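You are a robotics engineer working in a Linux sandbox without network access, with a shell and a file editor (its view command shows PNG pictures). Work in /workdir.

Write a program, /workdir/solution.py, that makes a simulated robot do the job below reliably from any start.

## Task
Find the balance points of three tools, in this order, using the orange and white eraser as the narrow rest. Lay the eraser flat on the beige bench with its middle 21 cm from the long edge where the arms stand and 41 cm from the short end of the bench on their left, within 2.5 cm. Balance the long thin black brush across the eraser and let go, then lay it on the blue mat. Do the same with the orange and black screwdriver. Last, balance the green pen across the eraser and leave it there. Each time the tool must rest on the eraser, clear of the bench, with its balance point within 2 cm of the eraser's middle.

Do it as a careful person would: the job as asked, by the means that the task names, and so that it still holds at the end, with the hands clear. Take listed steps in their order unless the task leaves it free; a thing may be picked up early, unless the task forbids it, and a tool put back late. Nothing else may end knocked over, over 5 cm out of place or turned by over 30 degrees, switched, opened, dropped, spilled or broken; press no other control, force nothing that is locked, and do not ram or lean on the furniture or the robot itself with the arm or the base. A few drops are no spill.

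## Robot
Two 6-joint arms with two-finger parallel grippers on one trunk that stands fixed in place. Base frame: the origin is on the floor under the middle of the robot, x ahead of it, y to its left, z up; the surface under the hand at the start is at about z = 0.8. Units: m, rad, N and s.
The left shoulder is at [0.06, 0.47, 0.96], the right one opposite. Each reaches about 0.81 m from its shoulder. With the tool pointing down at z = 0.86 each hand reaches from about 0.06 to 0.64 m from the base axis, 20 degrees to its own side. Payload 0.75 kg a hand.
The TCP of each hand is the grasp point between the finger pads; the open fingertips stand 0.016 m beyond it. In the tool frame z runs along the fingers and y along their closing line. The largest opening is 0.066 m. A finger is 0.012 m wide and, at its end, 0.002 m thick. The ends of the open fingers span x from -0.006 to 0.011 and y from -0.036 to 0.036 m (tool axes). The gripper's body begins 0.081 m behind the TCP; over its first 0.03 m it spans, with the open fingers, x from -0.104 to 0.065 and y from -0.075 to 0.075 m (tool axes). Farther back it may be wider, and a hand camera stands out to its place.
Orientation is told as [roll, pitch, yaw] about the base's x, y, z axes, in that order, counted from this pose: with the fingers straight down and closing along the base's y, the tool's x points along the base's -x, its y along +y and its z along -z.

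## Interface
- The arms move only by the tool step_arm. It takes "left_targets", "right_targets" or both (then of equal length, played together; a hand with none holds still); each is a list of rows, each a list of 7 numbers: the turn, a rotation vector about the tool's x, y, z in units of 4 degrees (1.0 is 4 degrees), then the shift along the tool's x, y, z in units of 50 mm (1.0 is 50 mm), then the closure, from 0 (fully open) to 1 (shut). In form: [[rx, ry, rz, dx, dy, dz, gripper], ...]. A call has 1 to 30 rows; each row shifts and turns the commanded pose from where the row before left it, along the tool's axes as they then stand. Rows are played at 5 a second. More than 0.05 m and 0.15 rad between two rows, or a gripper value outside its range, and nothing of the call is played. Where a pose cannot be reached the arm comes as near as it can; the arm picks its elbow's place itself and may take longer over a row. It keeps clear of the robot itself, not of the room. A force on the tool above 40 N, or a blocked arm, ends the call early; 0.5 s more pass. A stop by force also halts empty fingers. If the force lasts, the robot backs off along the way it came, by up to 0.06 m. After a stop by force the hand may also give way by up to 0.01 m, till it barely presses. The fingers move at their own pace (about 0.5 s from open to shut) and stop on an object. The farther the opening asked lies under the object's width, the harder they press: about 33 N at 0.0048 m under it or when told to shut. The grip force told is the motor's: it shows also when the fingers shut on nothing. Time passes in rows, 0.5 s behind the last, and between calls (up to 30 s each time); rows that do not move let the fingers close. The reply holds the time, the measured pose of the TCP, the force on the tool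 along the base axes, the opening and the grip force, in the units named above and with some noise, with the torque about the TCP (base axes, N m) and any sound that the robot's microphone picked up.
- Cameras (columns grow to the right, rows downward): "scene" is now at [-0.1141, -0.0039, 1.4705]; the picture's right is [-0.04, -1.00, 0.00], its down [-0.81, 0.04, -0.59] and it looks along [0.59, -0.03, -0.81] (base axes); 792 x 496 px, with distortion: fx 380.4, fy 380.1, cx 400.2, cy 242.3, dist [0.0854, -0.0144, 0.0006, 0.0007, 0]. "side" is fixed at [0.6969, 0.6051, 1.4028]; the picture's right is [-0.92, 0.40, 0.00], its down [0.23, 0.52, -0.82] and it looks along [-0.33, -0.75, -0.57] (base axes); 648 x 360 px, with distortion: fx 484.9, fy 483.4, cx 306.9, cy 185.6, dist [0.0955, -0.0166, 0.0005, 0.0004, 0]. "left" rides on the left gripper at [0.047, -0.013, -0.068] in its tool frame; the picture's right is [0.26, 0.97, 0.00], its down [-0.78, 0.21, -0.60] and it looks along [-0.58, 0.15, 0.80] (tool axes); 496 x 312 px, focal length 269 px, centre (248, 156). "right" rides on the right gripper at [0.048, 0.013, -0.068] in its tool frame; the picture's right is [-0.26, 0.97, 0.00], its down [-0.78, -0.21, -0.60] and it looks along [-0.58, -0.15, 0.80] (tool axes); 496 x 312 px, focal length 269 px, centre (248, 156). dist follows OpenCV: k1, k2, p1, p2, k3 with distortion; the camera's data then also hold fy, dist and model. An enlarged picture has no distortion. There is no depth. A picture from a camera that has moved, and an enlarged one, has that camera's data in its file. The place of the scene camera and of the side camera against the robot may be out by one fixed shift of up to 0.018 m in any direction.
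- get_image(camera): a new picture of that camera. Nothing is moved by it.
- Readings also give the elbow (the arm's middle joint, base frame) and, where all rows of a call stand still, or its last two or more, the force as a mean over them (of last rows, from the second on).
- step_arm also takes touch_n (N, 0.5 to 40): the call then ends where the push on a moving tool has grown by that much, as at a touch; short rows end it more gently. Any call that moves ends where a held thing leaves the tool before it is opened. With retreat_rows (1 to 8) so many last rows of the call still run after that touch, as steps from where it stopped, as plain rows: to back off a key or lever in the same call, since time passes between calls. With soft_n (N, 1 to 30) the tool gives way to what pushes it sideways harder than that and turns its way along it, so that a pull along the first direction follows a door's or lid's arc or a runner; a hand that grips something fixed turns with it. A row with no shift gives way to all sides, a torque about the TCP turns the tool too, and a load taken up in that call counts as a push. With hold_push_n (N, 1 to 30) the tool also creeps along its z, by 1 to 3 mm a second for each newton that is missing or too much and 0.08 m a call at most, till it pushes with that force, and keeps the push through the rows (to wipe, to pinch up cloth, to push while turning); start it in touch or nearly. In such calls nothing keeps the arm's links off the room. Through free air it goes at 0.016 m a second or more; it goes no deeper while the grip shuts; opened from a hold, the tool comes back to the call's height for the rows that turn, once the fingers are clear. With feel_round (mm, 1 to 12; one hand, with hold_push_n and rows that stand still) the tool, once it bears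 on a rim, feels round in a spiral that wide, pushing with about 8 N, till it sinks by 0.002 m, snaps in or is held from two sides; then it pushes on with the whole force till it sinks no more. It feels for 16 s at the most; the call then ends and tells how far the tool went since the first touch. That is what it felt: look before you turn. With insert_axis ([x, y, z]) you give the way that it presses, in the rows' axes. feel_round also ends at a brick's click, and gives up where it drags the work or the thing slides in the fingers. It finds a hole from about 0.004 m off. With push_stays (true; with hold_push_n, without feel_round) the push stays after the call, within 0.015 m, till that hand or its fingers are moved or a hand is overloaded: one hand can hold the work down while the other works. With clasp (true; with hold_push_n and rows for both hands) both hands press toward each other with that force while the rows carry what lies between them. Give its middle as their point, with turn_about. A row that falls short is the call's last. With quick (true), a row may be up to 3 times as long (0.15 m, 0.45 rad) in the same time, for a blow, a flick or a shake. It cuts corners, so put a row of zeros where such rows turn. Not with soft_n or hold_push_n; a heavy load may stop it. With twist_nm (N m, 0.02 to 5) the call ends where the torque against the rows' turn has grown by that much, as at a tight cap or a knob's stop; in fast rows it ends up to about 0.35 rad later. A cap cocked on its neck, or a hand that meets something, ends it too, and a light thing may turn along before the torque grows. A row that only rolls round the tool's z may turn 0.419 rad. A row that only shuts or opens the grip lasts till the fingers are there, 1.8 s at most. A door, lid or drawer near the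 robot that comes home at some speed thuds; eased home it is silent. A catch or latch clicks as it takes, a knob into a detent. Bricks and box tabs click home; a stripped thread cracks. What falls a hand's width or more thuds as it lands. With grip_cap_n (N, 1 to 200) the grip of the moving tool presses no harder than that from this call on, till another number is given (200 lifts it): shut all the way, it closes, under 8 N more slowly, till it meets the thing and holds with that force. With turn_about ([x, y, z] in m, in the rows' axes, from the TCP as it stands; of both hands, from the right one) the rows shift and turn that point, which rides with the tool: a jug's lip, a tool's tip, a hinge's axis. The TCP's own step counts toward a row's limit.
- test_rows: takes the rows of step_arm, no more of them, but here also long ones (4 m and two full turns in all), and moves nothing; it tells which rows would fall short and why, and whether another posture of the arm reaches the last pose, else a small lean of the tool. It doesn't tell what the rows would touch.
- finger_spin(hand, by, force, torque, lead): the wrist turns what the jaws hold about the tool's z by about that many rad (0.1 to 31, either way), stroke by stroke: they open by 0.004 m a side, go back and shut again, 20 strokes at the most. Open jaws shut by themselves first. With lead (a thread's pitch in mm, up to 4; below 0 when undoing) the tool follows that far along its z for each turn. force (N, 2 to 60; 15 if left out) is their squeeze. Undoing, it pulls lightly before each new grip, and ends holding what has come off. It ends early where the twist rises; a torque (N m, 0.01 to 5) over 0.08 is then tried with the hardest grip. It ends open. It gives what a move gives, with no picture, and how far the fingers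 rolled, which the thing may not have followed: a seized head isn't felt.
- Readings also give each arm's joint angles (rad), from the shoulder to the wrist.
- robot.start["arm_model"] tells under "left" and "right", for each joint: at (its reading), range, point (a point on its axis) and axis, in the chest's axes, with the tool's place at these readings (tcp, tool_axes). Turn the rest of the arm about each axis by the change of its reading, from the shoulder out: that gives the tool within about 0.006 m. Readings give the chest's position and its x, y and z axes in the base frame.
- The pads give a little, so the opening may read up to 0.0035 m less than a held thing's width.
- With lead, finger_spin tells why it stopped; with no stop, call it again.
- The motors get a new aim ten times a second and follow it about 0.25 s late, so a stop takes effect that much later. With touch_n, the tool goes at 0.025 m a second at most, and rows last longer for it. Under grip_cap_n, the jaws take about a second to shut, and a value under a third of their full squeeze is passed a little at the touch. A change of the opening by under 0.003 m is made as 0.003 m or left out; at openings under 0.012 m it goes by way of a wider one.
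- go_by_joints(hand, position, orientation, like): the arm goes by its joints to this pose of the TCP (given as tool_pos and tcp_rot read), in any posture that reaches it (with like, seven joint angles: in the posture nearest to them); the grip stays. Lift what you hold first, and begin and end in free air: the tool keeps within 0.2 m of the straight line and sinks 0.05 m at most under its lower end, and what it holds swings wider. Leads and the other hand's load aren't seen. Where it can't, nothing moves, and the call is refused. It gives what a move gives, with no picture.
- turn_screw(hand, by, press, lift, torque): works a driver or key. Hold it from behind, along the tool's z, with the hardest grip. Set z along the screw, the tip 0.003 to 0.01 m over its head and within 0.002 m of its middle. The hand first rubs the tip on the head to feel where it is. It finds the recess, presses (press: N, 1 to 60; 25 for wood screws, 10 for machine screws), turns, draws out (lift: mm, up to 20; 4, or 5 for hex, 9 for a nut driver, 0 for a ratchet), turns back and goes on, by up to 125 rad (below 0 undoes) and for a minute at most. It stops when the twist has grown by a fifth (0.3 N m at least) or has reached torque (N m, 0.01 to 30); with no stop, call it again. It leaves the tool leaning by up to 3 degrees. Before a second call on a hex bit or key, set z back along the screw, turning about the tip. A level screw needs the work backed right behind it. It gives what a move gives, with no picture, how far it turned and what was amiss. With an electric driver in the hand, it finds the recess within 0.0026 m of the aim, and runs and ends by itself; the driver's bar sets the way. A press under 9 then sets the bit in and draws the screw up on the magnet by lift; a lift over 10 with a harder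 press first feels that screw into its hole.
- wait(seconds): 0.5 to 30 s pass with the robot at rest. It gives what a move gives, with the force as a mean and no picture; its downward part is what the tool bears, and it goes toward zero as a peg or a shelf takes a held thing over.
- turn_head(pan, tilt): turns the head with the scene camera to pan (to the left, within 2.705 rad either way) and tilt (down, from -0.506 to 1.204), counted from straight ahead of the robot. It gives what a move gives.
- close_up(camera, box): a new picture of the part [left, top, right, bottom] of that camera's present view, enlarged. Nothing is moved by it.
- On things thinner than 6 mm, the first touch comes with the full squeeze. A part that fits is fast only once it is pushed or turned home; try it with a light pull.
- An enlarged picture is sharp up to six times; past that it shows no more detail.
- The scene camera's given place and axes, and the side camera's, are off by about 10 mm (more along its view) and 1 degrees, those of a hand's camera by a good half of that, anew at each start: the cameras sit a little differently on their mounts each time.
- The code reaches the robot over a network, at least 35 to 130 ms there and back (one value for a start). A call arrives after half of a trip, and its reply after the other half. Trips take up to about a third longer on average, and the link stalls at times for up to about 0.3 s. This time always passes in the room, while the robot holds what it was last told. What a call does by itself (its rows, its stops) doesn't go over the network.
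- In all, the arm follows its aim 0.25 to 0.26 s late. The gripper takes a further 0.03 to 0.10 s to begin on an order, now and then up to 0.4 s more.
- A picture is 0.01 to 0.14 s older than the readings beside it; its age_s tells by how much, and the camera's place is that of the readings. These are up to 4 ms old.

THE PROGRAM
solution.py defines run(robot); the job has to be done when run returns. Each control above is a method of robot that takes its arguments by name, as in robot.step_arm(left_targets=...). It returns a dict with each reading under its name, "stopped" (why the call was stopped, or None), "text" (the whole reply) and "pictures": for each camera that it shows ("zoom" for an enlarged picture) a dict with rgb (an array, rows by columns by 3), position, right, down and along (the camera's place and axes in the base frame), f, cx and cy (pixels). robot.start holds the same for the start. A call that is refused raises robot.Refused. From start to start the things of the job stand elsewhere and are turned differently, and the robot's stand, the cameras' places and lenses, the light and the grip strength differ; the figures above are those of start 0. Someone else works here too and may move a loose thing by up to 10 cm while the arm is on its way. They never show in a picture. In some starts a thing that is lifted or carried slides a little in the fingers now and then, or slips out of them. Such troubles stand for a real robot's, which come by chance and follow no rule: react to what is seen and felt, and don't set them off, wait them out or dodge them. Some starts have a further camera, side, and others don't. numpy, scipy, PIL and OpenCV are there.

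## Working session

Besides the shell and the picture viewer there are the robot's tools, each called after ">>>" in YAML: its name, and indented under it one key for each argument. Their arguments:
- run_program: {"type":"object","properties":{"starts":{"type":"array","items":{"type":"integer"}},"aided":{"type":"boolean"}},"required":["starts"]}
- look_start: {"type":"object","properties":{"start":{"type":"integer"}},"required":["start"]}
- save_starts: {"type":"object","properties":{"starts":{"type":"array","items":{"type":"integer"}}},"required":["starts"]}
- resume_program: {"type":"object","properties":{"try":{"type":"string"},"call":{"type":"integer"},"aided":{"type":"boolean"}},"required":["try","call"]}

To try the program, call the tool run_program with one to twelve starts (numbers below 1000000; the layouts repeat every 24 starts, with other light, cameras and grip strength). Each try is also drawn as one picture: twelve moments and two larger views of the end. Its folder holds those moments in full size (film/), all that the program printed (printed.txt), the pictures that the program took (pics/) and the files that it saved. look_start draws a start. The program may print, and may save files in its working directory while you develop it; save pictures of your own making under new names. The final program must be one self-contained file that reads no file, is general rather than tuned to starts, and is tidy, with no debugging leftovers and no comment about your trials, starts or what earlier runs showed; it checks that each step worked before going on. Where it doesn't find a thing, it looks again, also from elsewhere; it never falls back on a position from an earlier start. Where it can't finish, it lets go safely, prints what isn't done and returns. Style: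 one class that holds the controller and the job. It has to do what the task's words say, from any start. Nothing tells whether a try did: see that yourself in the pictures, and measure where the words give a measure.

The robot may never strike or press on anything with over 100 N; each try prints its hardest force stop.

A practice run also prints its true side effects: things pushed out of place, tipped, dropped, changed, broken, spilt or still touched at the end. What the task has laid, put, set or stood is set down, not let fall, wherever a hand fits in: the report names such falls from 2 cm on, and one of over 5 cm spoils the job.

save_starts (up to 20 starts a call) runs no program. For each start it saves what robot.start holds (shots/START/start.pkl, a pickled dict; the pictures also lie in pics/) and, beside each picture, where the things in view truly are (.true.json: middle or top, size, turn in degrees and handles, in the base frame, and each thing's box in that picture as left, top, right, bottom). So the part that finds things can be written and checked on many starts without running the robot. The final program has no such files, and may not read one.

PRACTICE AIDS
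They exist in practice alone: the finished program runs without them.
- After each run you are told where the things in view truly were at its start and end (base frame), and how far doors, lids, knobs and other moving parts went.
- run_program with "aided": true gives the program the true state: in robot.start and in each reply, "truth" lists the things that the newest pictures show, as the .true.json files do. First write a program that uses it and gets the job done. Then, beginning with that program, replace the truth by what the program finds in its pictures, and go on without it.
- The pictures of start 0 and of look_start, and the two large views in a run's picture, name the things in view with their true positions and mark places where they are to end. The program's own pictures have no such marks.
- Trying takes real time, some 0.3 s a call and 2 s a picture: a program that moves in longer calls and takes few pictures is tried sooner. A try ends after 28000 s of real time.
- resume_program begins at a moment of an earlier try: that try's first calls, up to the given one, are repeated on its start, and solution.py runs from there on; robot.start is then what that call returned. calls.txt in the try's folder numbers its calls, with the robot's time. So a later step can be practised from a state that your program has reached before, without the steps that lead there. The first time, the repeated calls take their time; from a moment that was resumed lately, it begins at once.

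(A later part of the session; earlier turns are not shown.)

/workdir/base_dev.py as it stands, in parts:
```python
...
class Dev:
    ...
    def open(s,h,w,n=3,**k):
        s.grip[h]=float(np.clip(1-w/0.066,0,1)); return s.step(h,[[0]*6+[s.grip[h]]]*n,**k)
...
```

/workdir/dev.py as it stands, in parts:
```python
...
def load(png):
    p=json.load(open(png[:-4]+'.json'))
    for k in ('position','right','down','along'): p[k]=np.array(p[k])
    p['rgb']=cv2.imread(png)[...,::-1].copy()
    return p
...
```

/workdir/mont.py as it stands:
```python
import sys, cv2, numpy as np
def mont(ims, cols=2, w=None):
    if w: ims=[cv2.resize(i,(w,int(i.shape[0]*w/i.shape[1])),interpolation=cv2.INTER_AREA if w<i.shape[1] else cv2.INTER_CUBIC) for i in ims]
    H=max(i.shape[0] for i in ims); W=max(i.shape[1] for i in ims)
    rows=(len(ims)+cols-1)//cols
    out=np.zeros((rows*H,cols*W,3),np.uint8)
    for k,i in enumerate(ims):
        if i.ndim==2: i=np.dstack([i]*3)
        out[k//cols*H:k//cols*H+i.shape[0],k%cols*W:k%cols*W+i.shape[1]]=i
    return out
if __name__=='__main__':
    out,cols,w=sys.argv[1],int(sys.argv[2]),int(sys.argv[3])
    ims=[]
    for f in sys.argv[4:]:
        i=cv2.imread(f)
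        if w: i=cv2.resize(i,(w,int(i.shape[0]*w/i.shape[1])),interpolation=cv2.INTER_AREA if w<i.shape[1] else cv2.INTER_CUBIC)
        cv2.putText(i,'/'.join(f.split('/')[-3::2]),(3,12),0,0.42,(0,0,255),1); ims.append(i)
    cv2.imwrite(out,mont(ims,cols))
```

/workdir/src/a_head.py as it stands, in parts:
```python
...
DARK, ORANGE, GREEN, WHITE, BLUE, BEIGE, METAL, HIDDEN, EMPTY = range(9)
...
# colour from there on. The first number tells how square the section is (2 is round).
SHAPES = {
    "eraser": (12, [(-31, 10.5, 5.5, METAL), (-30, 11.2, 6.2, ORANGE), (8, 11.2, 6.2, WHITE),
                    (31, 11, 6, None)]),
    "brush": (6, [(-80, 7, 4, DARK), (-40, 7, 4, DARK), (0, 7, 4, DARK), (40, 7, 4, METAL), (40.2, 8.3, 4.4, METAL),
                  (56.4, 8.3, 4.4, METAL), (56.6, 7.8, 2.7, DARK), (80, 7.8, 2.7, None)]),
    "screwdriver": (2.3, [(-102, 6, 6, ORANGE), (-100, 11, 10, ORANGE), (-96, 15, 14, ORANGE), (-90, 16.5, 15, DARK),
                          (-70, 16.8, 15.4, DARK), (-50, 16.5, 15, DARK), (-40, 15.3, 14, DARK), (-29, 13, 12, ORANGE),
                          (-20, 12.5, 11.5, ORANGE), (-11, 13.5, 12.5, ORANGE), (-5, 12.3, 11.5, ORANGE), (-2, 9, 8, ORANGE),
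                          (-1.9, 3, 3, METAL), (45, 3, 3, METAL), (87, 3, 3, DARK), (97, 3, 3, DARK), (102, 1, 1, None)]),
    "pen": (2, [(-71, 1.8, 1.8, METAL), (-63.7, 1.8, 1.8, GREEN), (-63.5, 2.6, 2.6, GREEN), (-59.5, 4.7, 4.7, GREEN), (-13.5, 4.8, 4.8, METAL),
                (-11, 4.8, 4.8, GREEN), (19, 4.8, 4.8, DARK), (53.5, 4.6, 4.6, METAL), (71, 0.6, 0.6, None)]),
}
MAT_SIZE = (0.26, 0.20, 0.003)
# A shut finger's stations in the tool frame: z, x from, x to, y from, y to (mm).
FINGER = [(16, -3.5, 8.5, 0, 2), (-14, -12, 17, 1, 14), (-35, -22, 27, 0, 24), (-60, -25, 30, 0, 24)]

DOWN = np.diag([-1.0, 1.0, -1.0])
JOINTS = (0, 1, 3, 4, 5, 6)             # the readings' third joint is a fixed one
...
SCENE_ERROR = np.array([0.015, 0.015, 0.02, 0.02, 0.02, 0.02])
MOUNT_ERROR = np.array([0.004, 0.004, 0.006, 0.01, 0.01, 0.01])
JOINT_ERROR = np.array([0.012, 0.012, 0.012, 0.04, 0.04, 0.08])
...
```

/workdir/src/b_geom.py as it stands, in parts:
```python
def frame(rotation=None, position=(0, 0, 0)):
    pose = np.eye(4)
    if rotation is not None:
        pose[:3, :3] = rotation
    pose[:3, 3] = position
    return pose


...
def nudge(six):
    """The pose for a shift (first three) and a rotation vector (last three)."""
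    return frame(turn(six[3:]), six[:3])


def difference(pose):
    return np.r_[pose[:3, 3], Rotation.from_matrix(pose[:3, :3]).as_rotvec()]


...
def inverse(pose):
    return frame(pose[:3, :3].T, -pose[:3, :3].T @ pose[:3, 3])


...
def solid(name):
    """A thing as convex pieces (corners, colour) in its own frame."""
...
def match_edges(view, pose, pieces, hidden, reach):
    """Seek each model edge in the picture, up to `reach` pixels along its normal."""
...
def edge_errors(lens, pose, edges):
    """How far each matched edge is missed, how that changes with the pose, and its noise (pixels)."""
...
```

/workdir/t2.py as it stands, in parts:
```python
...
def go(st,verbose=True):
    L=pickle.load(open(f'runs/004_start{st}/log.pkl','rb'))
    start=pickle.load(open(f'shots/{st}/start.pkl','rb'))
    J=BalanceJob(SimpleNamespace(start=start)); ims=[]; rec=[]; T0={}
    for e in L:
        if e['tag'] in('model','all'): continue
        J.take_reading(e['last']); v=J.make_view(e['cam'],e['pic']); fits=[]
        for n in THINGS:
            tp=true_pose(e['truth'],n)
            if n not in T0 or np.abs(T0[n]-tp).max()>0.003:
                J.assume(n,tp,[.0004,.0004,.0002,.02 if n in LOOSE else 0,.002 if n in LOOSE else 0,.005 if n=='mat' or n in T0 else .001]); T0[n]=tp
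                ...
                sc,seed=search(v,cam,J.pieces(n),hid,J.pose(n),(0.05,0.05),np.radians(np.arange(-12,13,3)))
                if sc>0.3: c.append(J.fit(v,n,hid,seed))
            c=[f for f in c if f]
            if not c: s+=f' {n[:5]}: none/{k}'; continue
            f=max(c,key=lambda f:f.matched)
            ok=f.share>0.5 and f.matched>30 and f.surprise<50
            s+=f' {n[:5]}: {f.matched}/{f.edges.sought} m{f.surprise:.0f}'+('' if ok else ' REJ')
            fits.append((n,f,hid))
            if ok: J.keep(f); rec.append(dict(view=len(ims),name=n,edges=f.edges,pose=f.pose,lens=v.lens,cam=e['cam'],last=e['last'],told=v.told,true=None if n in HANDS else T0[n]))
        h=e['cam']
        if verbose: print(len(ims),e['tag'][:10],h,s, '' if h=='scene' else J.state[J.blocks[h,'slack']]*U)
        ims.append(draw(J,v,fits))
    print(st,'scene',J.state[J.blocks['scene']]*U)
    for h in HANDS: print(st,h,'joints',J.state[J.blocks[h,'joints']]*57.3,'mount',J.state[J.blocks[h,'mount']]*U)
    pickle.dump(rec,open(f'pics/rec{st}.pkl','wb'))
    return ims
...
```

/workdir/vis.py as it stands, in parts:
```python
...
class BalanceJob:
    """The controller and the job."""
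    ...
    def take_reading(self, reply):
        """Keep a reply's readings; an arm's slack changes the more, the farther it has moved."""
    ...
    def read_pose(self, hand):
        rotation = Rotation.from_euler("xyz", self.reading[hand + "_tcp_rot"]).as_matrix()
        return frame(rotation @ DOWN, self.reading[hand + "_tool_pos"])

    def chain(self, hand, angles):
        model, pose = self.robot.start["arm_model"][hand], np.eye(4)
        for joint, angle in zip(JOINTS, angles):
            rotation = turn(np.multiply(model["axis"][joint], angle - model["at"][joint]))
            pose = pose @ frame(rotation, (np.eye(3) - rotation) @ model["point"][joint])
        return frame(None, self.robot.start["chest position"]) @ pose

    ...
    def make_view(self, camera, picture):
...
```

View /workdir/pics/a.png

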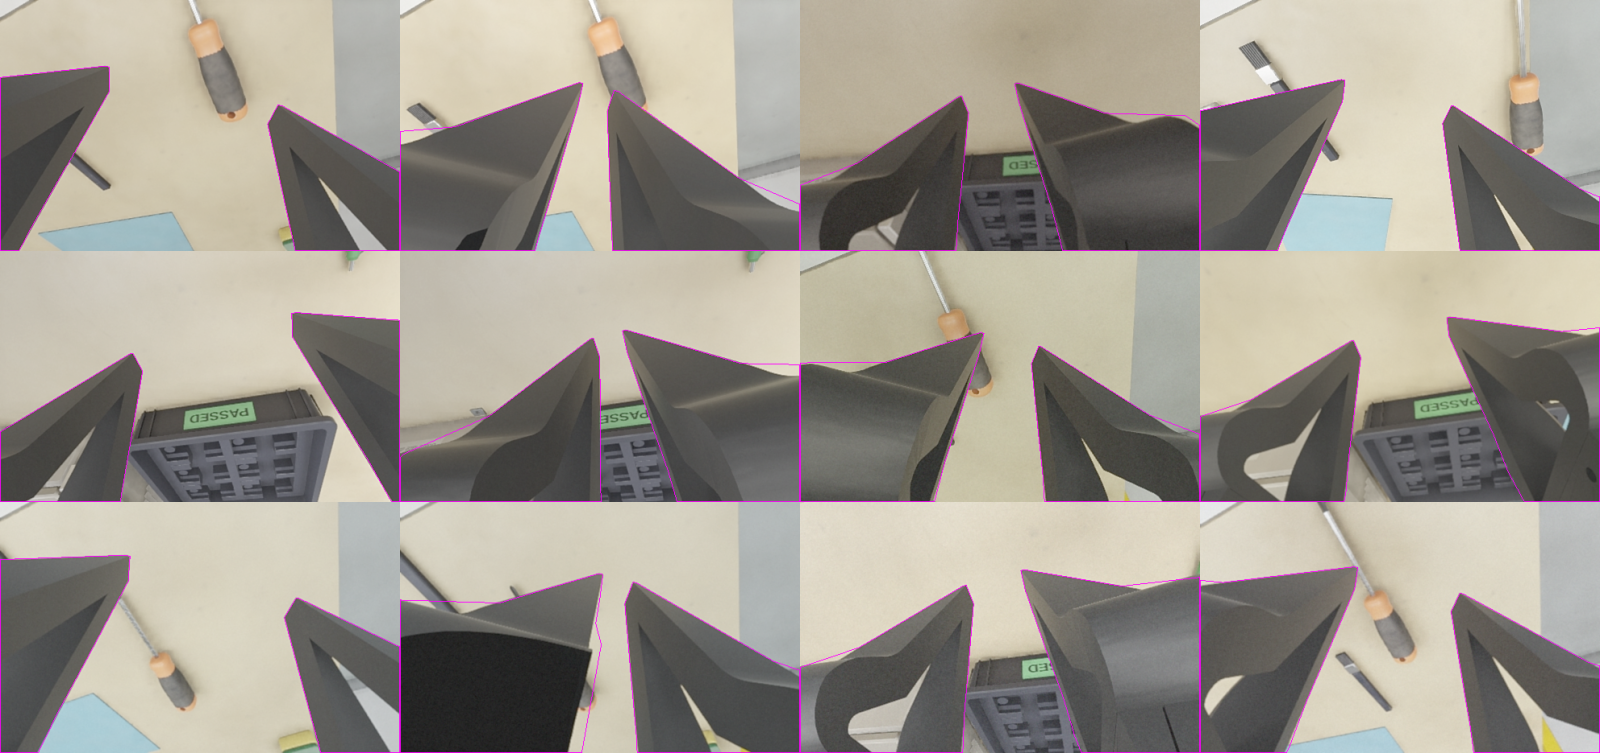

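```bash
cd /workdir && python3 - <<'E'
s=open('src/a_head.py').read()
s=s.replace("FINGER = [(16, -3.5, 8.5, 0, 2), (-14, -12, 17, 1, 14), (-35, -22, 27, 0, 24), (-60, -25, 30, 0, 24)]",
"""FINGER = [(16, -2, 7.9, 0, 1.5), (-14, -12.3, 14.1, 2.8, 14.5), (-30, -18, 17.5, 4.3, 21.5),
          (-42, -22, 23, 5, 29.5), (-60, -25, 25, 7.5, 29)]""")
s=s.replace("MOUNT_ERROR = np.array([0.004, 0.004, 0.006, 0.01, 0.01, 0.01])","MOUNT_ERROR = np.array([0.004, 0.004, 0.007, 0.008, 0.008, 0.008])")
a=s.index('    "screwdriver": (2.3'); b=s.index('    "pen": (2,')
s=s[:a]+'''    "screwdriver": (2.2, [(-102, 6, 6, ORANGE), (-100, 11, 10, ORANGE), (-95, 15, 14, ORANGE), (-86, 16, 15, DARK),
                          (-70, 16.3, 15.2, DARK), (-50, 16, 15, DARK), (-40, 15, 14, DARK), (-26.5, 12.5, 12, ORANGE),
                          (-20, 12.3, 11.5, ORANGE), (-11, 13.3, 12.5, ORANGE), (-5, 12.3, 11.5, ORANGE), (-2, 9, 8, ORANGE),
                          (-1.9, 3, 3, METAL), (45, 3, 3, METAL), (87, 3, 3, DARK), (97, 3, 3, DARK), (102, 1, 1, None)]),
'''+s[b:]
open('src/a_head.py','w').write(s)
E
cat src/a_head.py src/b_geom.py src/c_est.py > vis.py
cat > t4.py <<'E'
from vis import *
import vis,pickle,sys
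from t1 import true_pose
import t2
np.set_printoptions(precision=1,suppress=True,linewidth=200)
name=sys.argv[1]
D=[]
for st in (0,1,2,3,8,10):
    L=[e for e in pickle.load(open(f'runs/004_start{st}/log.pkl','rb')) if e['tag'] not in('model','all')]
    J=BalanceJob(SimpleNamespace(start=pickle.load(open(f'shots/{st}/start.pkl','rb'))))
    for r in pickle.load(open(f'pics/rec{st}.pkl','rb')):
        if r['name']==name and len(r['edges'].points)>(60 if name=='eraser' else 120):
            e=L[r['view']]; J.take_reading(e['last']); v=J.make_view(e['cam'],e['pic']); D.append([v,r['pose'],np.zeros(6),r['hid']])
print(len(D))
power,S=SHAPES[name]; P0=np.array([s[:3] for s in S],float); col=[s[3] for s in S]; n=P0.size
for power in map(float,sys.argv[2:]):
  P=P0.copy()
  for d in D: d[2]=np.zeros(6)
  for it in range(6):
    vis.SHAPES[name]=(power,[(*p,c) for p,c in zip(P,col)]); pc=solid(name)
    H=np.eye(n)/.7**2; g=(P0-P).ravel()/.7**2; back=[]; tot=[]; cnt=0
    for i in range(len(P)-1):
        if P0[i+1,0]-P0[i,0]<.5:
            a=np.zeros(n); a[3*i]=1; a[3*i+3]=-1; H+=1e5*np.outer(a,a)
    for d in D:
        v,p0,x,hid=d; pose=p0@nudge(x); e=match_edges(v,pose,pc,hid,6); m,Sl,noise=edge_errors(v.lens,pose,e); p=e.points*1000
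        i=np.clip(np.searchsorted(P[:,0],p[:,0])-1,0,len(P)-2); s=np.clip((p[:,0]-P[i,0])/(P[i+1,0]-P[i,0]),0,1); Q=P[i]*(1-s)[:,None]+P[i+1]*s[:,None]
        A=np.c_[Sl[:,0],Sl[:,1]*p[:,1]/Q[:,1],Sl[:,2]*p[:,2]/Q[:,2]]/1000
        Jm=np.zeros((len(m),len(P),3)); k=np.arange(len(m)); Jm[k,i]=A*(1-s)[:,None]; Jm[k,i+1]=A*s[:,None]; Jm=Jm.reshape(len(m),-1)
        W=.2/(noise**2+(m/2)**2); ps=np.array([.0005,.0005,.001,.02,.005,.005])
        B=Sl.T*W@Sl+np.diag(1/ps**2); C=Sl.T*W@Jm; b=Sl.T@(W*m)-x/ps**2
        H+=Jm.T*W@Jm-C.T@np.linalg.solve(B,C); g+=Jm.T@(W*m)-C.T@np.linalg.solve(B,b); back.append((B,C,b)); tot+=list(m/noise); cnt+=e.sought
    dx=np.linalg.solve(H,g); P+=dx.reshape(-1,3)
    for d,(B,C,b) in zip(D,back): d[2]=d[2]+np.linalg.solve(B,b-C@dx)
    if it in(0,5): print(power,it,len(tot),cnt,np.percentile(np.abs(tot),[50,80,95]).round(2).tolist())
  print(P.round(1).tolist()); print(np.mean([d[2] for d in D],0)*t2.U)
E
sed -i "s/told=v.told,true/hid=hid,told=v.told,true/" t2.py
(for s in 0 1 2; do python3 t2.py $s 2 > pics/o$s.txt; done) & (for s in 3 8 10; do python3 t2.py $s 2 > pics/o$s.txt; done); wait; tail -qn4 pics/o*.txt; python3 t4.py screwdriver 2 2.2 2.5;  python3 t4.py pen 2; python3 t4.py brush 4 6 10; python3 t4.py eraser 8 12 20
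```

```text
0 scene [19.6  5.1 12.5  0.1 -0.4  0.2]
0 left joints [ 0.4  0.5 -0.2 -1.6 -0.5 -1.6] mount [ 3.4 -2.3  8.4 -0.1  0.1  0.7]
0 right joints [ 1.2 -0.3  0.2 -1.8 -1.4 -4.6] mount [ 2.6 -1.5 -6.5 -0.2  0.5 -0.2]
10.145110845565796
1 scene [ -5.4 -10.9 -13.4  -0.8   0.3   0.7]
1 left joints [-0.4  0.7 -0.8  0.3  1.  -1.2] mount [ 2.1 -3.9  2.   0.1  0.5  0. ]
1 right joints [ 1.1 -0.4  0.6 -1.3 -2.   0.1] mount [-5.3 -0.8  4.  -0.3 -0.   0.4]
10.456174850463867
10 scene [ -0.2 -11.1  34.2  -0.3  -0.5  -0.2]
10 left joints [-1.2  1.3 -1.8  1.   3.4 -0.6] mount [ 0.3  4.1 -1.4 -0.2  0.3 -0.2]
10 right joints [-0.5  0.4 -0.3  0.2  0.7 -1.7] mount [-2.7  7.5  7.1  0.   0.  -0.1]
9.30855393409729
2 scene [ -2.2 -11.7  19.1  -0.7  -0.1   0.1]
2 left joints [-0.7  0.4 -0.5  1.3  0.4  1.6] mount [-2.2 -0.3 -4.5  0.4 -0.   0.3]
2 right joints [ 1.1 -0.5  0.7 -0.8 -2.3 -0.4] mount [-2.8  4.4 -9.6 -0.2  0.7  0.2]
10.64049506187439
3 scene [-2.5 16.9 -6.2  0.3  0.5  1.3]
3 left joints [-0.3  0.9 -1.4 -0.5  2.  -1.5] mount [-3.9  1.8  8.5 -0.   0.2  0.1]
3 right joints [ 1.2  0.5 -0.7 -3.6  0.3  0.7] mount [ 1.7  4.8 -3.6  0.3 -0.5  0.6]
10.815688133239746
8 scene [ 4.7 -7.4 -1.2  1.1 -0.2  0.9]
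8 left joints [ 1.3  0.3  0.1 -3.2 -1.6 -0.9] mount [-1.3  3.  -1.2  0.1 -0.3 -0.2]
8 right joints [ 0.1 -0.5  0.1  1.5 -1.1  1.2] mount [-2.9  0.9 12.9 -0.1 -0.5 -0.2]
8.736660242080688
52
2.0 0 10318 11685 [1.24, 2.68, 5.68]
2.0 5 11515 12597 [0.65, 1.56, 3.5]
[[-102.0, 6.0, 6.0], [-99.1, 14.5, 13.7], [-97.8, 15.4, 14.8], [-86.8, 16.1, 15.2], [-71.6, 15.8, 18.0], [-49.9, 15.4, 18.1], [-39.8, 14.7, 17.1], [-25.7, 12.1, 11.1], [-20.4, 11.8, 13.0], [-10.0, 12.8, 14.0], [-4.4, 12.0, 14.4], [-2.5, 9.5, 8.2], [-2.4, 2.6, 0.1], [45.0, 3.4, 3.0], [87.9, 2.7, 2.3], [97.4, 3.0, 2.5], [102.8, 2.4, 1.6]]
[-0.   0.1 -1.2 -0.   0.   0.1]
2.2 0 10447 11802 [1.28, 2.69, 5.66]
2.2 5 11465 12522 [0.63, 1.51, 3.37]
[[-102.0, 6.0, 6.0], [-99.2, 13.9, 13.5], [-97.5, 15.2, 14.8], [-86.6, 16.0, 14.9], [-71.7, 15.7, 16.9], [-49.5, 15.3, 17.2], [-39.7, 14.6, 16.2], [-25.7, 12.0, 10.9], [-20.2, 11.7, 12.4], [-9.9, 12.7, 13.3], [-4.5, 11.8, 14.1], [-2.5, 9.5, 7.9], [-2.4, 2.5, 0.3], [45.0, 3.6, 3.0], [87.8, 2.7, 2.2], [97.1, 3.0, 2.5], [102.7, 2.4, 1.7]]
[-0.   0.1 -1.2 -0.2  0.   0. ]
2.5 0 10615 11937 [1.51, 2.9, 5.86]
2.5 5 11267 12320 [0.62, 1.45, 3.26]
[[-102.0, 6.0, 6.0], [-99.4, 12.9, 13.2], [-97.3, 15.0, 14.6], [-86.5, 15.8, 14.6], [-71.7, 15.6, 15.6], [-49.2, 15.2, 16.2], [-39.7, 14.5, 15.0], [-25.6, 11.9, 10.8], [-20.3, 11.6, 11.6], [-9.9, 12.6, 12.7], [-4.5, 11.7, 13.7], [-2.4, 9.0, 7.5], [-2.3, 2.6, -0.1], [45.0, 3.4, 3.1], [87.8, 2.7, 2.1], [97.1, 3.0, 2.4], [102.7, 2.4, 1.8]]
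[ 0.   0.1 -1.3 -0.4 -0.   0. ]
18
2.0 0 3127 3251 [0.36, 0.96, 4.15]
2.0 5 3093 3197 [0.3, 0.66, 2.72]
[[-71.0, 1.8, 1.8], [-63.0, 1.8, 1.8], [-62.8, 3.1, 2.5], [-60.2, 4.5, 3.2], [-13.7, 4.7, 4.1], [-11.1, 4.7, 4.7], [19.3, 4.7, 4.8], [53.2, 4.2, 4.5], [71.0, 0.6, 0.6]]
[ 0.   0.1  0.2 -0.2  0.1 -0.1]
39
4.0 0 6821 6891 [0.33, 0.83, 1.72]
4.0 5 6857 6928 [0.2, 0.48, 0.97]
[[-79.6, 6.6, 4.3], [-40.3, 7.0, 4.6], [-0.1, 7.0, 4.6], [39.9, 7.1, 4.0], [40.1, 9.2, 4.4], [56.5, 8.5, 4.5], [56.7, 8.3, 2.8], [79.4, 8.2, 2.7]]
[-0.  -0.  -0.   0.  -0.  -0.1]
6.0 0 6858 6928 [0.33, 0.85, 1.76]
6.0 5 6850 6935 [0.21, 0.46, 0.95]
[[-79.8, 6.6, 4.0], [-39.8, 6.9, 3.8], [-0.1, 7.0, 3.7], [39.9, 7.0, 3.7], [40.1, 8.9, 4.2], [56.5, 8.4, 4.5], [56.7, 8.3, 2.7], [79.4, 8.1, 2.5]]
[-0.  -0.  -0.   0.1 -0.  -0.1]
10.0 0 6901 6996 [0.48, 1.01, 1.87]
10.0 5 6870 6948 [0.21, 0.48, 1.01]
[[-80.0, 6.5, 3.6], [-40.3, 6.9, 3.1], [0.3, 7.0, 3.2], [40.0, 7.0, 3.3], [40.2, 8.7, 4.3], [56.5, 8.3, 4.5], [56.7, 8.2, 2.6], [79.5, 8.1, 2.3]]
[-0.  -0.  -0.   0.1 -0.  -0.1]
52
8.0 0 4867 5390 [0.59, 1.28, 5.12]
8.0 5 4814 5294 [0.36, 0.75, 1.89]
[[-31.0, 10.5, 5.5], [-29.4, 11.5, 6.5], [8.0, 11.1, 6.6], [29.9, 10.8, 4.1]]
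[-0.   0.1  0.1  0.1 -0.   0. ]
12.0 0 4878 5409 [0.54, 1.18, 5.18]
12.0 5 4838 5326 [0.34, 0.72, 1.81]
[[-31.0, 10.5, 5.5], [-29.6, 11.4, 6.1], [8.0, 11.1, 6.3], [29.9, 10.8, 4.1]]
[-0.   0.1  0.1  0.1 -0.   0. ]
20.0 0 4878 5437 [0.49, 1.25, 5.31]
20.0 5 4839 5337 [0.33, 0.7, 1.84]
[[-31.0, 10.5, 5.5], [-29.7, 11.4, 5.8], [7.9, 11.0, 6.1], [29.9, 10.7, 4.1]]
[-0.   0.1  0.1  0.1 -0.   0. ]
```

```bash
cd /workdir && cat > t5.py <<'E'
import vis,numpy as np,sys
src=open('t4.py').read()
def mk(k,e,ph,dz):
    def solid(name):
        power, stations = vis.SHAPES[name]
        a = (np.arange(24) + 0.5) * np.pi / 12
        c = np.c_[np.cos(a), np.sin(a)]
        sec = c*(1+e*np.cos(k*(a-ph)))[:,None]
        rings = [np.c_[np.full(24, x), (sec if i<12 else c) * (w, h)+(0,dz)] / 1000 for i,(x, w, h, _) in enumerate(stations)]
        return [(np.vstack(rings[i:i + 2]), stations[i][3]) for i in range(len(rings) - 1)]
    return solid
a,b=src.split("for power in map(float,sys.argv[2:]):")
b=b.replace("    for d in D:\n        v,p0","    for i in range(len(P)):\n        a=np.zeros(n); a[3*i+1]=1; a[3*i+2]=-1; H+=1e3*np.outer(a,a); g-=1e3*a*(a@P.ravel())\n    for d in D:\n        v,p0").replace("in(0,5)","in(5,)")
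sys.argv=['','screwdriver']
exec(a+"for cfg in [(3,0,0,0),(3,.04,np.pi/2,-.6),(3,.08,np.pi/2,-1.2),(3,-.04,np.pi/2,.6),(6,.02,0,0),(6,-.02,0,0),(4,-.04,0,0)]:\n  power=2; solid=mk(*cfg); print(cfg)"+b)
E
python3 t5.py; python3 - <<'E'
import pickle,cv2,numpy as np
from mont import mont
ims=[]
for st in (0,1,2,3,8,10):
    L=pickle.load(open(f'runs/004_start{st}/log.pkl','rb'))
    for e in L:
        if e['tag']=='view screwdriver' and st in(1,3) or e['tag']=='screwdriver': ims.append(e['pic']['rgb'][...,::-1])
cv2.imwrite('pics/a.png',mont(ims,4,496))
E
```

```text
52
(3, 0, 0, 0)
2 5 11260 12426 [0.7, 1.65, 4.1]
[[-102.3, 6.1, 6.1], [-98.7, 14.4, 14.3], [-97.4, 15.5, 15.5], [-86.3, 16.2, 16.2], [-71.6, 16.1, 16.1], [-49.9, 15.8, 15.8], [-39.6, 15.0, 15.0], [-25.5, 12.2, 12.2], [-20.1, 12.0, 12.1], [-9.9, 13.0, 13.0], [-3.9, 12.1, 12.1], [-2.4, 9.1, 9.1], [-2.3, 2.2, 2.2], [45.0, 3.6, 3.6], [87.4, 2.7, 2.7], [97.5, 3.1, 3.1], [102.3, 2.0, 2.0]]
[ 0.   0.1 -1.3  0.1  0.   0. ]
(3, 0.04, 1.5707963267948966, -0.6)
2 5 11002 12289 [0.79, 1.86, 4.62]
[[-102.5, 6.1, 6.1], [-99.1, 13.7, 13.7], [-97.2, 15.8, 15.8], [-86.7, 16.3, 16.3], [-71.0, 16.1, 16.1], [-49.8, 15.8, 15.8], [-39.6, 14.8, 14.9], [-25.6, 12.2, 12.2], [-20.1, 12.1, 12.1], [-10.3, 13.1, 13.1], [-3.9, 11.9, 11.9], [-2.4, 8.9, 8.9], [-2.3, 2.2, 2.2], [45.0, 3.5, 3.5], [87.4, 2.7, 2.7], [97.3, 3.1, 3.1], [102.3, 2.0, 2.0]]
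[-0.  -0.1 -0.8  0.   0.1  0.1]
(3, 0.08, 1.5707963267948966, -1.2)
2 5 10564 12046 [0.9, 2.17, 5.07]
[[-102.5, 6.1, 6.1], [-99.6, 12.9, 12.8], [-97.1, 15.8, 15.8], [-87.1, 16.2, 16.1], [-70.4, 16.0, 16.0], [-49.5, 15.6, 15.6], [-39.3, 14.5, 14.5], [-25.8, 12.1, 12.1], [-20.2, 12.0, 12.0], [-10.6, 13.0, 13.0], [-3.9, 11.6, 11.6], [-2.4, 8.4, 8.4], [-2.3, 2.2, 2.2], [45.0, 3.3, 3.3], [87.4, 2.8, 2.8], [97.6, 3.1, 3.1], [102.4, 1.9, 1.9]]
[ 0.  -0.1 -0.2  0.1  0.1  0.1]
(3, -0.04, 1.5707963267948966, 0.6)
2 5 11208 12313 [0.79, 1.74, 3.87]
[[-102.0, 6.0, 6.0], [-99.3, 13.8, 13.8], [-97.5, 15.2, 15.2], [-86.1, 16.0, 16.0], [-71.3, 16.0, 16.0], [-49.6, 15.7, 15.7], [-39.6, 14.9, 14.9], [-25.4, 12.0, 12.0], [-20.1, 11.9, 11.9], [-10.1, 12.8, 12.8], [-3.8, 12.2, 12.2], [-2.4, 9.6, 9.6], [-2.3, 2.1, 2.1], [45.0, 3.6, 3.6], [87.6, 2.7, 2.7], [97.1, 3.1, 3.1], [102.2, 2.2, 2.2]]
[ 0.   0.1 -1.8 -0.2 -0.   0. ]
(6, 0.02, 0, 0)
2 5 11029 12245 [0.82, 1.76, 4.27]
[[-102.4, 6.1, 6.1], [-98.7, 14.3, 14.3], [-97.4, 15.5, 15.5], [-86.4, 16.1, 16.1], [-71.2, 16.0, 16.0], [-49.5, 15.6, 15.7], [-39.5, 14.8, 14.8], [-25.5, 12.1, 12.1], [-20.5, 11.9, 11.9], [-10.3, 12.9, 12.9], [-3.8, 12.1, 12.1], [-2.3, 9.0, 9.0], [-2.2, 2.2, 2.2], [45.0, 3.6, 3.5], [87.5, 2.7, 2.7], [97.7, 3.1, 3.1], [102.4, 2.0, 2.0]]
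[ 0.   0.1 -1.3  0.2  0.   0. ]
(6, -0.02, 0, 0)
2 5 11207 12369 [0.67, 1.64, 4.37]
[[-102.0, 6.0, 6.0], [-99.0, 14.0, 14.0], [-97.4, 15.5, 15.5], [-86.3, 16.2, 16.2], [-71.6, 16.1, 16.1], [-49.8, 15.8, 15.8], [-39.7, 15.0, 15.0], [-25.4, 12.2, 12.2], [-20.2, 12.0, 12.0], [-9.9, 13.0, 13.0], [-3.9, 12.1, 12.1], [-2.3, 8.8, 8.8], [-2.2, 2.2, 2.2], [45.0, 3.6, 3.6], [87.5, 2.7, 2.7], [97.4, 3.1, 3.1], [102.3, 2.0, 2.0]]
[ 0.   0.1 -1.3 -0.3  0.   0. ]
(4, -0.04, 0, 0)
2 5 11204 12289 [0.64, 1.51, 3.76]
[[-102.0, 6.0, 6.0], [-99.6, 13.4, 13.5], [-96.9, 15.7, 15.7], [-85.9, 16.4, 16.4], [-71.4, 16.4, 16.4], [-49.1, 16.0, 16.0], [-39.4, 15.1, 15.1], [-25.3, 12.4, 12.3], [-20.2, 12.2, 12.2], [-10.0, 13.2, 13.2], [-4.1, 12.3, 12.4], [-2.3, 8.3, 8.3], [-2.2, 2.2, 2.2], [45.0, 3.5, 3.5], [87.6, 2.7, 2.7], [97.4, 3.1, 3.1], [102.4, 2.0, 2.0]]
[ 0.   0.1 -1.4 -0.5  0.   0. ]
```

View /workdir/pics/a.png

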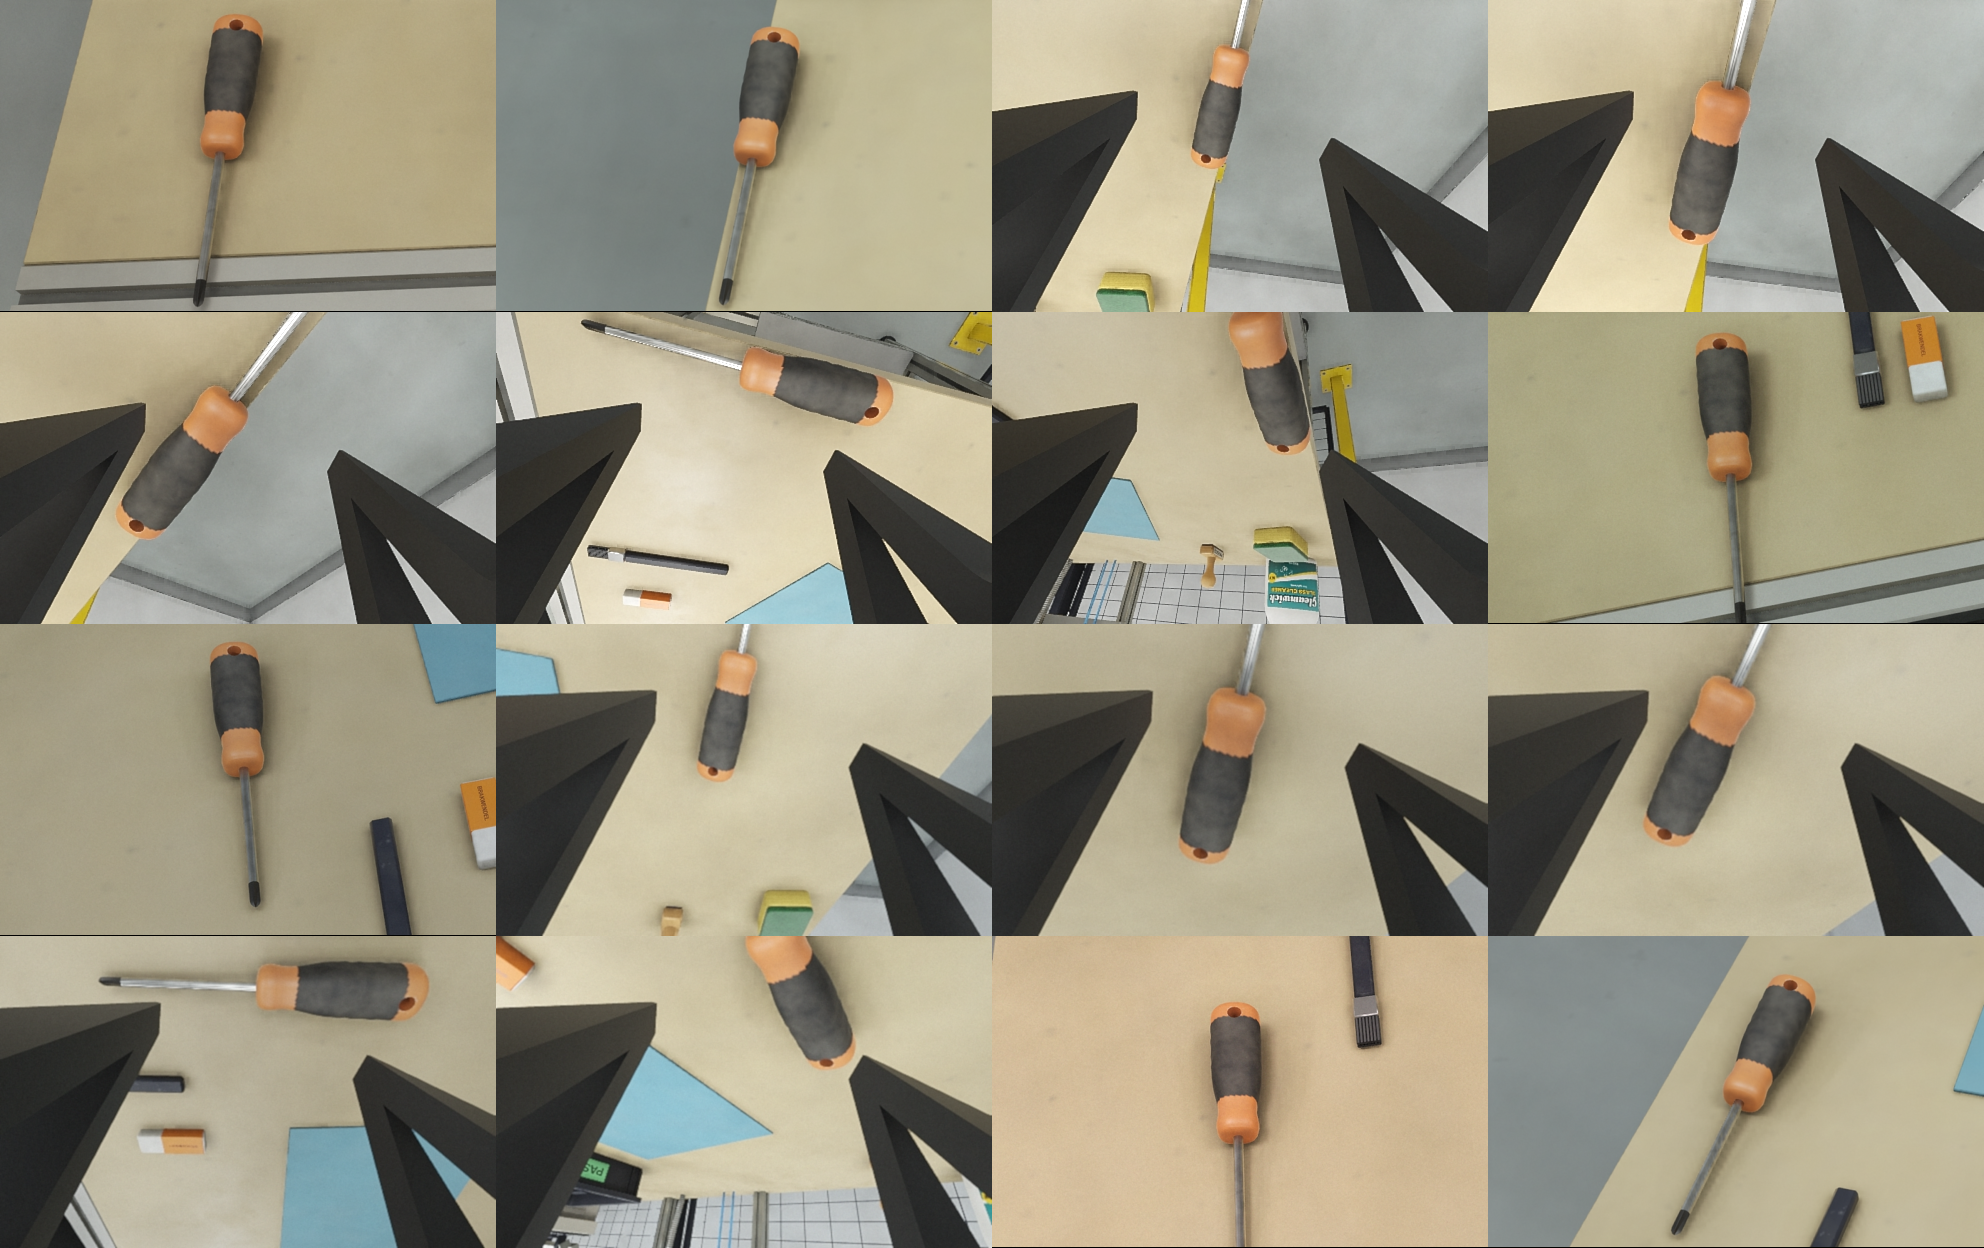

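```bash
cd /workdir && python3 - <<'E'
s=open('src/a_head.py').read()
a=s.index('SHAPES = {'); b=s.index('MAT_SIZE')
s=s[:a]+'''SHAPES = {
    "eraser": (14, [(-31, 10.5, 5.5, METAL), (-29.7, 11.3, 6.1, ORANGE), (8, 11.1, 6.2, WHITE),
                    (28, 11, 6, WHITE), (30.5, 10.3, 4.3, None)]),
    "brush": (6, [(-80, 6.7, 3.9, DARK), (-40, 6.9, 3.8, DARK), (0, 7, 3.8, DARK), (39.9, 7, 3.8, METAL),
                  (40.1, 8.5, 4.3, METAL), (56.5, 8.4, 4.4, METAL), (56.7, 8.3, 2.7, DARK), (79.5, 8.1, 2.5, None)]),
    "screwdriver": (2.5, [(-102, 7, 7, ORANGE), (-99.4, 12.8, 12.8, ORANGE), (-97, 14.8, 14.7, ORANGE),
                          (-86.5, 15.8, 15, DARK), (-71, 15.6, 15.6, DARK), (-49, 15.3, 15.5, DARK),
                          (-39.7, 14.5, 14.6, DARK), (-25.6, 11.9, 11.5, ORANGE), (-20, 11.6, 11.6, ORANGE),
                          (-10, 12.6, 12.7, ORANGE), (-4.4, 11.7, 12, ORANGE), (-2.4, 8.5, 8, ORANGE),
                          (-2.3, 2.8, 2.8, METAL), (45, 3, 3, METAL), (87.7, 2.8, 2.8, DARK),
                          (97, 3, 3, DARK), (102.3, 1.9, 1.9, None)]),
    "pen": (2, [(-71, 1.8, 1.8, METAL), (-63.2, 1.8, 1.8, GREEN), (-63, 2.8, 2.8, GREEN), (-59.5, 4.5, 4.5, GREEN),
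                (-13.7, 4.7, 4.7, METAL), (-11.1, 4.7, 4.7, GREEN), (19.3, 4.7, 4.7, DARK),
                (53.2, 4.3, 4.3, METAL), (71, 0.6, 0.6, None)]),
}
'''+s[b:]
open('src/a_head.py','w').write(s)
E
cat src/a_head.py src/b_geom.py src/c_est.py > vis.py
cat vis.py - > solution.py <<'E'
import pickle
def ori(yaw,tilt=0.): return [0,-tilt,yaw]
def run(robot):
    J=BalanceJob(robot); log=[]
    robot.go_by_joints(hand='left',position=[0.25,0.45,1.05],orientation=[0,0,0])
    h='right'
    for p,o in (([0.42,-0.1,0.93],ori(1.57)),([0.35,-0.3,0.93],ori(0)),([0.56,-0.1,0.95],ori(0.6,0.4))):
        J.take_reading(robot.go_by_joints(hand=h,position=p,orientation=o))
        q0=np.take(J.reading[h+'_joint angles'],JOINTS); T=inverse(J.chain(h,q0))@J.read_pose(h)
        aim=frame(Rotation.from_euler('xyz',o).as_matrix()@DOWN,p)
        fk=lambda q:J.chain(h,q)@T
        q=q0.copy()
        for _ in range(5):
            Jm=np.array([difference(inverse(fk(q))@fk(q+1e-5*u))/1e-5 for u in np.eye(6)]).T
            q=q+np.linalg.solve(Jm,difference(inverse(fk(q))@aim))
        L=[(q.copy(),q0,J.reading[h+'_force'],J.reading[h+'_torque'],J.reading['time'])]
        sg=np.array([1,1,-1,1,1,1])
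        for d in [0]+[0.008]*7+[0]+[-0.008]*14+[0,0]+[0.008]*14+[-0.08,0,0.08,0]:
            q2=q+d*sg; r=difference(inverse(fk(q))@fk(q2)); q=q2
            J.take_reading(robot.step_arm(right_targets=[[*(r[3:]/np.radians(4)),*(r[:3]/0.05),0]]))
            L.append((q.copy(),np.take(J.reading[h+'_joint angles'],JOINTS),J.reading[h+'_force'],J.reading[h+'_torque'],J.reading['time']))
        print(difference(inverse(fk(L[-1][1]))@J.read_pose(h)), T[:3,3])
        log.append(L)
    print(J.reading['text'])
    pickle.dump(log,open('log.pkl','wb'))
E
python3 - <<'E'
import pickle
s=pickle.load(open('/workdir/shots/0/start.pkl','rb')); print(s['arm_model']); print([k for k in s]); print({k:v for k,v in s['pictures']['scene'].items() if k!='rgb'})
E
```

```text
{'left': {'at': [0.94911, 0.51749, 0.0, 0.92206, 0.00052, 1.71758, 0.94719], 'range': [[-3.05433, 3.05433], [-1.81514, 1.22173], [0.0, 0.0], [0.03491, 3.10669], [-3.05433, 3.05433], [-1.8326, 2.19911], [-3.05433, 3.05433]], 'point': [[0.06, 0.47, -0.0481], [0.06, 0.47, 0.0], [0.06, 0.47, 0.0], [0.1766, 0.3073, 0.2313], [0.2921, 0.1461, 0.2574], [0.3498, 0.0655, 0.2705], [0.3488, 0.0668, 0.1658]], 'axis': [[0.0, 0.0, -1.0], [0.8129, 0.5825, 0.0], [0.0, 0.0, 0.0], [0.8129, 0.5825, 0.0], [-0.5774, 0.8059, -0.1309], [0.8129, 0.5824, -0.0005], [0.0095, -0.0123, 0.9999]], 'slides': [False, False, False, False, False, False, False], 'tcp': [0.348, 0.068, 0.0708], 'tool_axes': [[-1.0, 0.0011, 0.0087], [0.0012, 0.9999, 0.0123], [-0.0087, 0.0123, -0.9999]]}, 'right': {'at': [0.87633, 0.1419, 0.0, 1.32244, 0.00192, 1.68878, 0.87528], 'range': [[-3.05433, 3.05433], [-1.81514, 1.22173], [0.0, 0.0], [0.03491, 3.10669], [-3.05433, 3.05433], [-1.8326, 2.19911], [-3.05433, 3.05433]], 'point': [[0.06, -0.47, -0.048], [0.06, -0.47, 0.0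], [0.06, -0.47, 0.0], [0.1249, -0.3921, 0.2886], [0.2522, -0.2393, 0.3098], [0.3158, -0.1629, 0.3204], [0.3149, -0.1637, 0.2157]], 'axis': [[0.0, 0.0, 1.0], [-0.7684, 0.64, 0.0], [0.0, 0.0, 0.0], [-0.7684, 0.64, 0.0], [0.6364, 0.764, 0.1062], [-0.7685, 0.6399, 0.0019], [-0.0089, -0.0076, -0.9999]], 'slides': [False, False, False, False, False, False, False], 'tcp': [0.3141, -0.1644, 0.1207], 'tool_axes': [[-1.0, -0.0003, 0.0081], [-0.0004, 1.0, -0.0076], [-0.0081, -0.0076, -0.9999]]}}
['stopped', 'text', 'time', 'left_tool_pos', 'left_tcp_rot', 'left_force', 'left_torque', 'left_grip_width', 'left_grip_force', 'left_joint angles', 'left_elbow', 'right_tool_pos', 'right_tcp_rot', 'right_force', 'right_torque', 'right_grip_width', 'right_grip_force', 'right_joint angles', 'right_elbow', 'chest position', 'chest axes', 'head pan, tilt', 'pictures', 'arm_model']
{'position': array([-0.1141, -0.0039,  1.4705]), 'right': array([-0.0434, -0.9991,  0.    ]), 'down': array([-0.8057,  0.035 , -0.5912]), 'along': array([ 0.5907, -0.0257, -0.8065]), 'f': 380.4, 'cx': 400.2, 'cy': 242.3, 'fy': 380.1, 'dist': array([ 0.0854, -0.0144,  0.0006,  0.0007,  0.    ]), 'model': 'radial', 'age_s': 0.115}
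```

>>> run_program:
  starts: [0,1,2,3]
  aided: true

```text
start 0: the program crashed; ended at 36 s after 42 calls; force stops 0; side effects: none; picture: runs/005_start0/film.png
truly, at the start (base frame, m): eraser middle [0.277, -0.063, 0.806], turned 180.0 degrees; test bench top [0.61, -0.55, 0.8], turned 180.0 degrees; flux brush middle [0.401, -0.018, 0.804], turned 180.0 degrees; rework mat top [0.662, -0.111, 0.802], turned 80.0 degrees; cross screwdriver middle [0.321, 0.198, 0.815], turned 180.0 degrees; pen middle [0.441, -0.23, 0.805], turned 180.0 degrees; rework mat middle [0.662, -0.111, 0.801], turned 80.0 degrees
truly, at the end (base frame, m): eraser middle [0.277, -0.063, 0.806], turned 180.0 degrees; flux brush middle [0.401, -0.018, 0.804], turned 180.0 degrees; rework mat top [0.662, -0.111, 0.802], turned 80.0 degrees; cross screwdriver middle [0.321, 0.198, 0.815], turned 180.0 degrees; pen middle [0.441, -0.23, 0.805], turned 180.0 degrees; rework mat middle [0.662, -0.111, 0.801], turned 80.0 degrees
Traceback (most recent call last):
  File "solution.py", line 493, in run
    J.take_reading(robot.step_arm(right_targets=[[*(r[3:]/np.radians(4)),*(r[:3]/0.05),0]]))
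                   ~~~~~~~~~~~~~~^^^^^^^^^^^^^^^^^^^^^^^^^^^^^^^^^^^^^^^^^^^^^^^^^^^^^^^^^^
Refused: row 1 steps farther than a row can; nothing moved

start 1: the program crashed; ended at 35 s after 42 calls; force stops 0; side effects: none; picture: runs/005_start1/film.png
truly, at the start (base frame, m): eraser middle [0.348, -0.079, 0.806], turned 180.0 degrees; test bench top [0.61, -0.6, 0.8], turned 180.0 degrees; flux brush middle [0.36, 0.01, 0.804], turned 180.0 degrees; rework mat top [0.624, -0.1, 0.802], turned 153.0 degrees; cross screwdriver middle [0.4, 0.247, 0.815], turned 180.0 degrees; pen middle [0.277, -0.381, 0.805], turned 180.0 degrees; rework mat middle [0.624, -0.1, 0.801], turned 153.0 degrees
truly, at the end (base frame, m): eraser middle [0.348, -0.079, 0.806], turned 180.0 degrees; flux brush middle [0.36, 0.01, 0.804], turned 180.0 degrees; rework mat top [0.624, -0.1, 0.802], turned 153.0 degrees; cross screwdriver middle [0.4, 0.247, 0.815], turned 180.0 degrees; pen middle [0.277, -0.381, 0.805], turned 180.0 degrees; rework mat middle [0.624, -0.1, 0.801], turned 153.0 degrees
Traceback (most recent call last):
  File "solution.py", line 493, in run
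    J.take_reading(robot.step_arm(right_targets=[[*(r[3:]/np.radians(4)),*(r[:3]/0.05),0]]))
                   ~~~~~~~~~~~~~~^^^^^^^^^^^^^^^^^^^^^^^^^^^^^^^^^^^^^^^^^^^^^^^^^^^^^^^^^^
Refused: row 1 steps farther than a row can; nothing moved

start 2: the program crashed; ended at 37 s after 42 calls; force stops 0; side effects: none; picture: runs/005_start2/film.png
truly, at the start (base frame, m): eraser middle [0.393, 0.002, 0.806], turned 180.0 degrees; test bench top [0.61, -0.55, 0.8], turned 180.0 degrees; flux brush middle [0.445, 0.04, 0.804], turned 180.0 degrees; rework mat top [0.673, -0.186, 0.802], turned 8.0 degrees; cross screwdriver middle [0.325, 0.13, 0.815], turned 180.0 degrees; pen middle [0.432, -0.216, 0.805], turned 180.0 degrees; small board tray middle [0.612, -0.475, 0.832], turned 180.0 degrees; rework mat middle [0.673, -0.186, 0.801], turned 8.0 degrees
truly, at the end (base frame, m): eraser middle [0.393, 0.002, 0.806], turned 180.0 degrees; test bench top [0.61, -0.55, 0.8], turned 180.0 degrees; flux brush middle [0.445, 0.04, 0.804], turned 180.0 degrees; rework mat top [0.673, -0.186, 0.802], turned 8.0 degrees; cross screwdriver middle [0.325, 0.13, 0.815], turned 180.0 degrees; pen middle [0.432, -0.216, 0.805], turned 180.0 degrees; rework mat middle [0.673, -0.186, 0.801], turned 8.0 degrees
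Traceback (most recent call last):
  File "solution.py", line 493, in run
    J.take_reading(robot.step_arm(right_targets=[[*(r[3:]/np.radians(4)),*(r[:3]/0.05),0]]))
                   ~~~~~~~~~~~~~~^^^^^^^^^^^^^^^^^^^^^^^^^^^^^^^^^^^^^^^^^^^^^^^^^^^^^^^^^^
Refused: row 1 steps farther than a row can; nothing moved

start 3: the program crashed; ended at 34 s after 42 calls; force stops 0; side effects: none; picture: runs/005_start3/film.png
truly, at the start (base frame, m): eraser middle [0.368, -0.057, 0.806], turned 180.0 degrees; test bench top [0.61, -0.55, 0.8], turned 180.0 degrees; flux brush middle [0.306, 0.007, 0.804], turned 180.0 degrees; rework mat top [0.584, -0.167, 0.802], turned -87.0 degrees; cross screwdriver middle [0.442, 0.086, 0.815], turned 180.0 degrees; pen middle [0.396, -0.323, 0.805], turned 180.0 degrees; rework mat middle [0.584, -0.167, 0.801], turned -87.0 degrees
truly, at the end (base frame, m): eraser middle [0.368, -0.057, 0.806], turned 180.0 degrees; test bench top [0.61, -0.55, 0.8], turned 180.0 degrees; flux brush middle [0.306, 0.007, 0.804], turned 180.0 degrees; rework mat top [0.584, -0.167, 0.802], turned -87.0 degrees; cross screwdriver middle [0.442, 0.086, 0.815], turned 180.0 degrees; pen middle [0.396, -0.323, 0.805], turned 180.0 degrees; rework mat middle [0.584, -0.167, 0.801], turned -87.0 degrees
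Traceback (most recent call last):
  File "solution.py", line 493, in run
    J.take_reading(robot.step_arm(right_targets=[[*(r[3:]/np.radians(4)),*(r[:3]/0.05),0]]))
                   ~~~~~~~~~~~~~~^^^^^^^^^^^^^^^^^^^^^^^^^^^^^^^^^^^^^^^^^^^^^^^^^^^^^^^^^^
Refused: row 1 steps farther than a row can; nothing moved
```

```bash
cd /workdir && sed -i 's/\[-0.08,0,0.08,0\]/[-0.04,-0.04,0,0.04,0.04,0]/' solution.py
```

```text
(no output)
```

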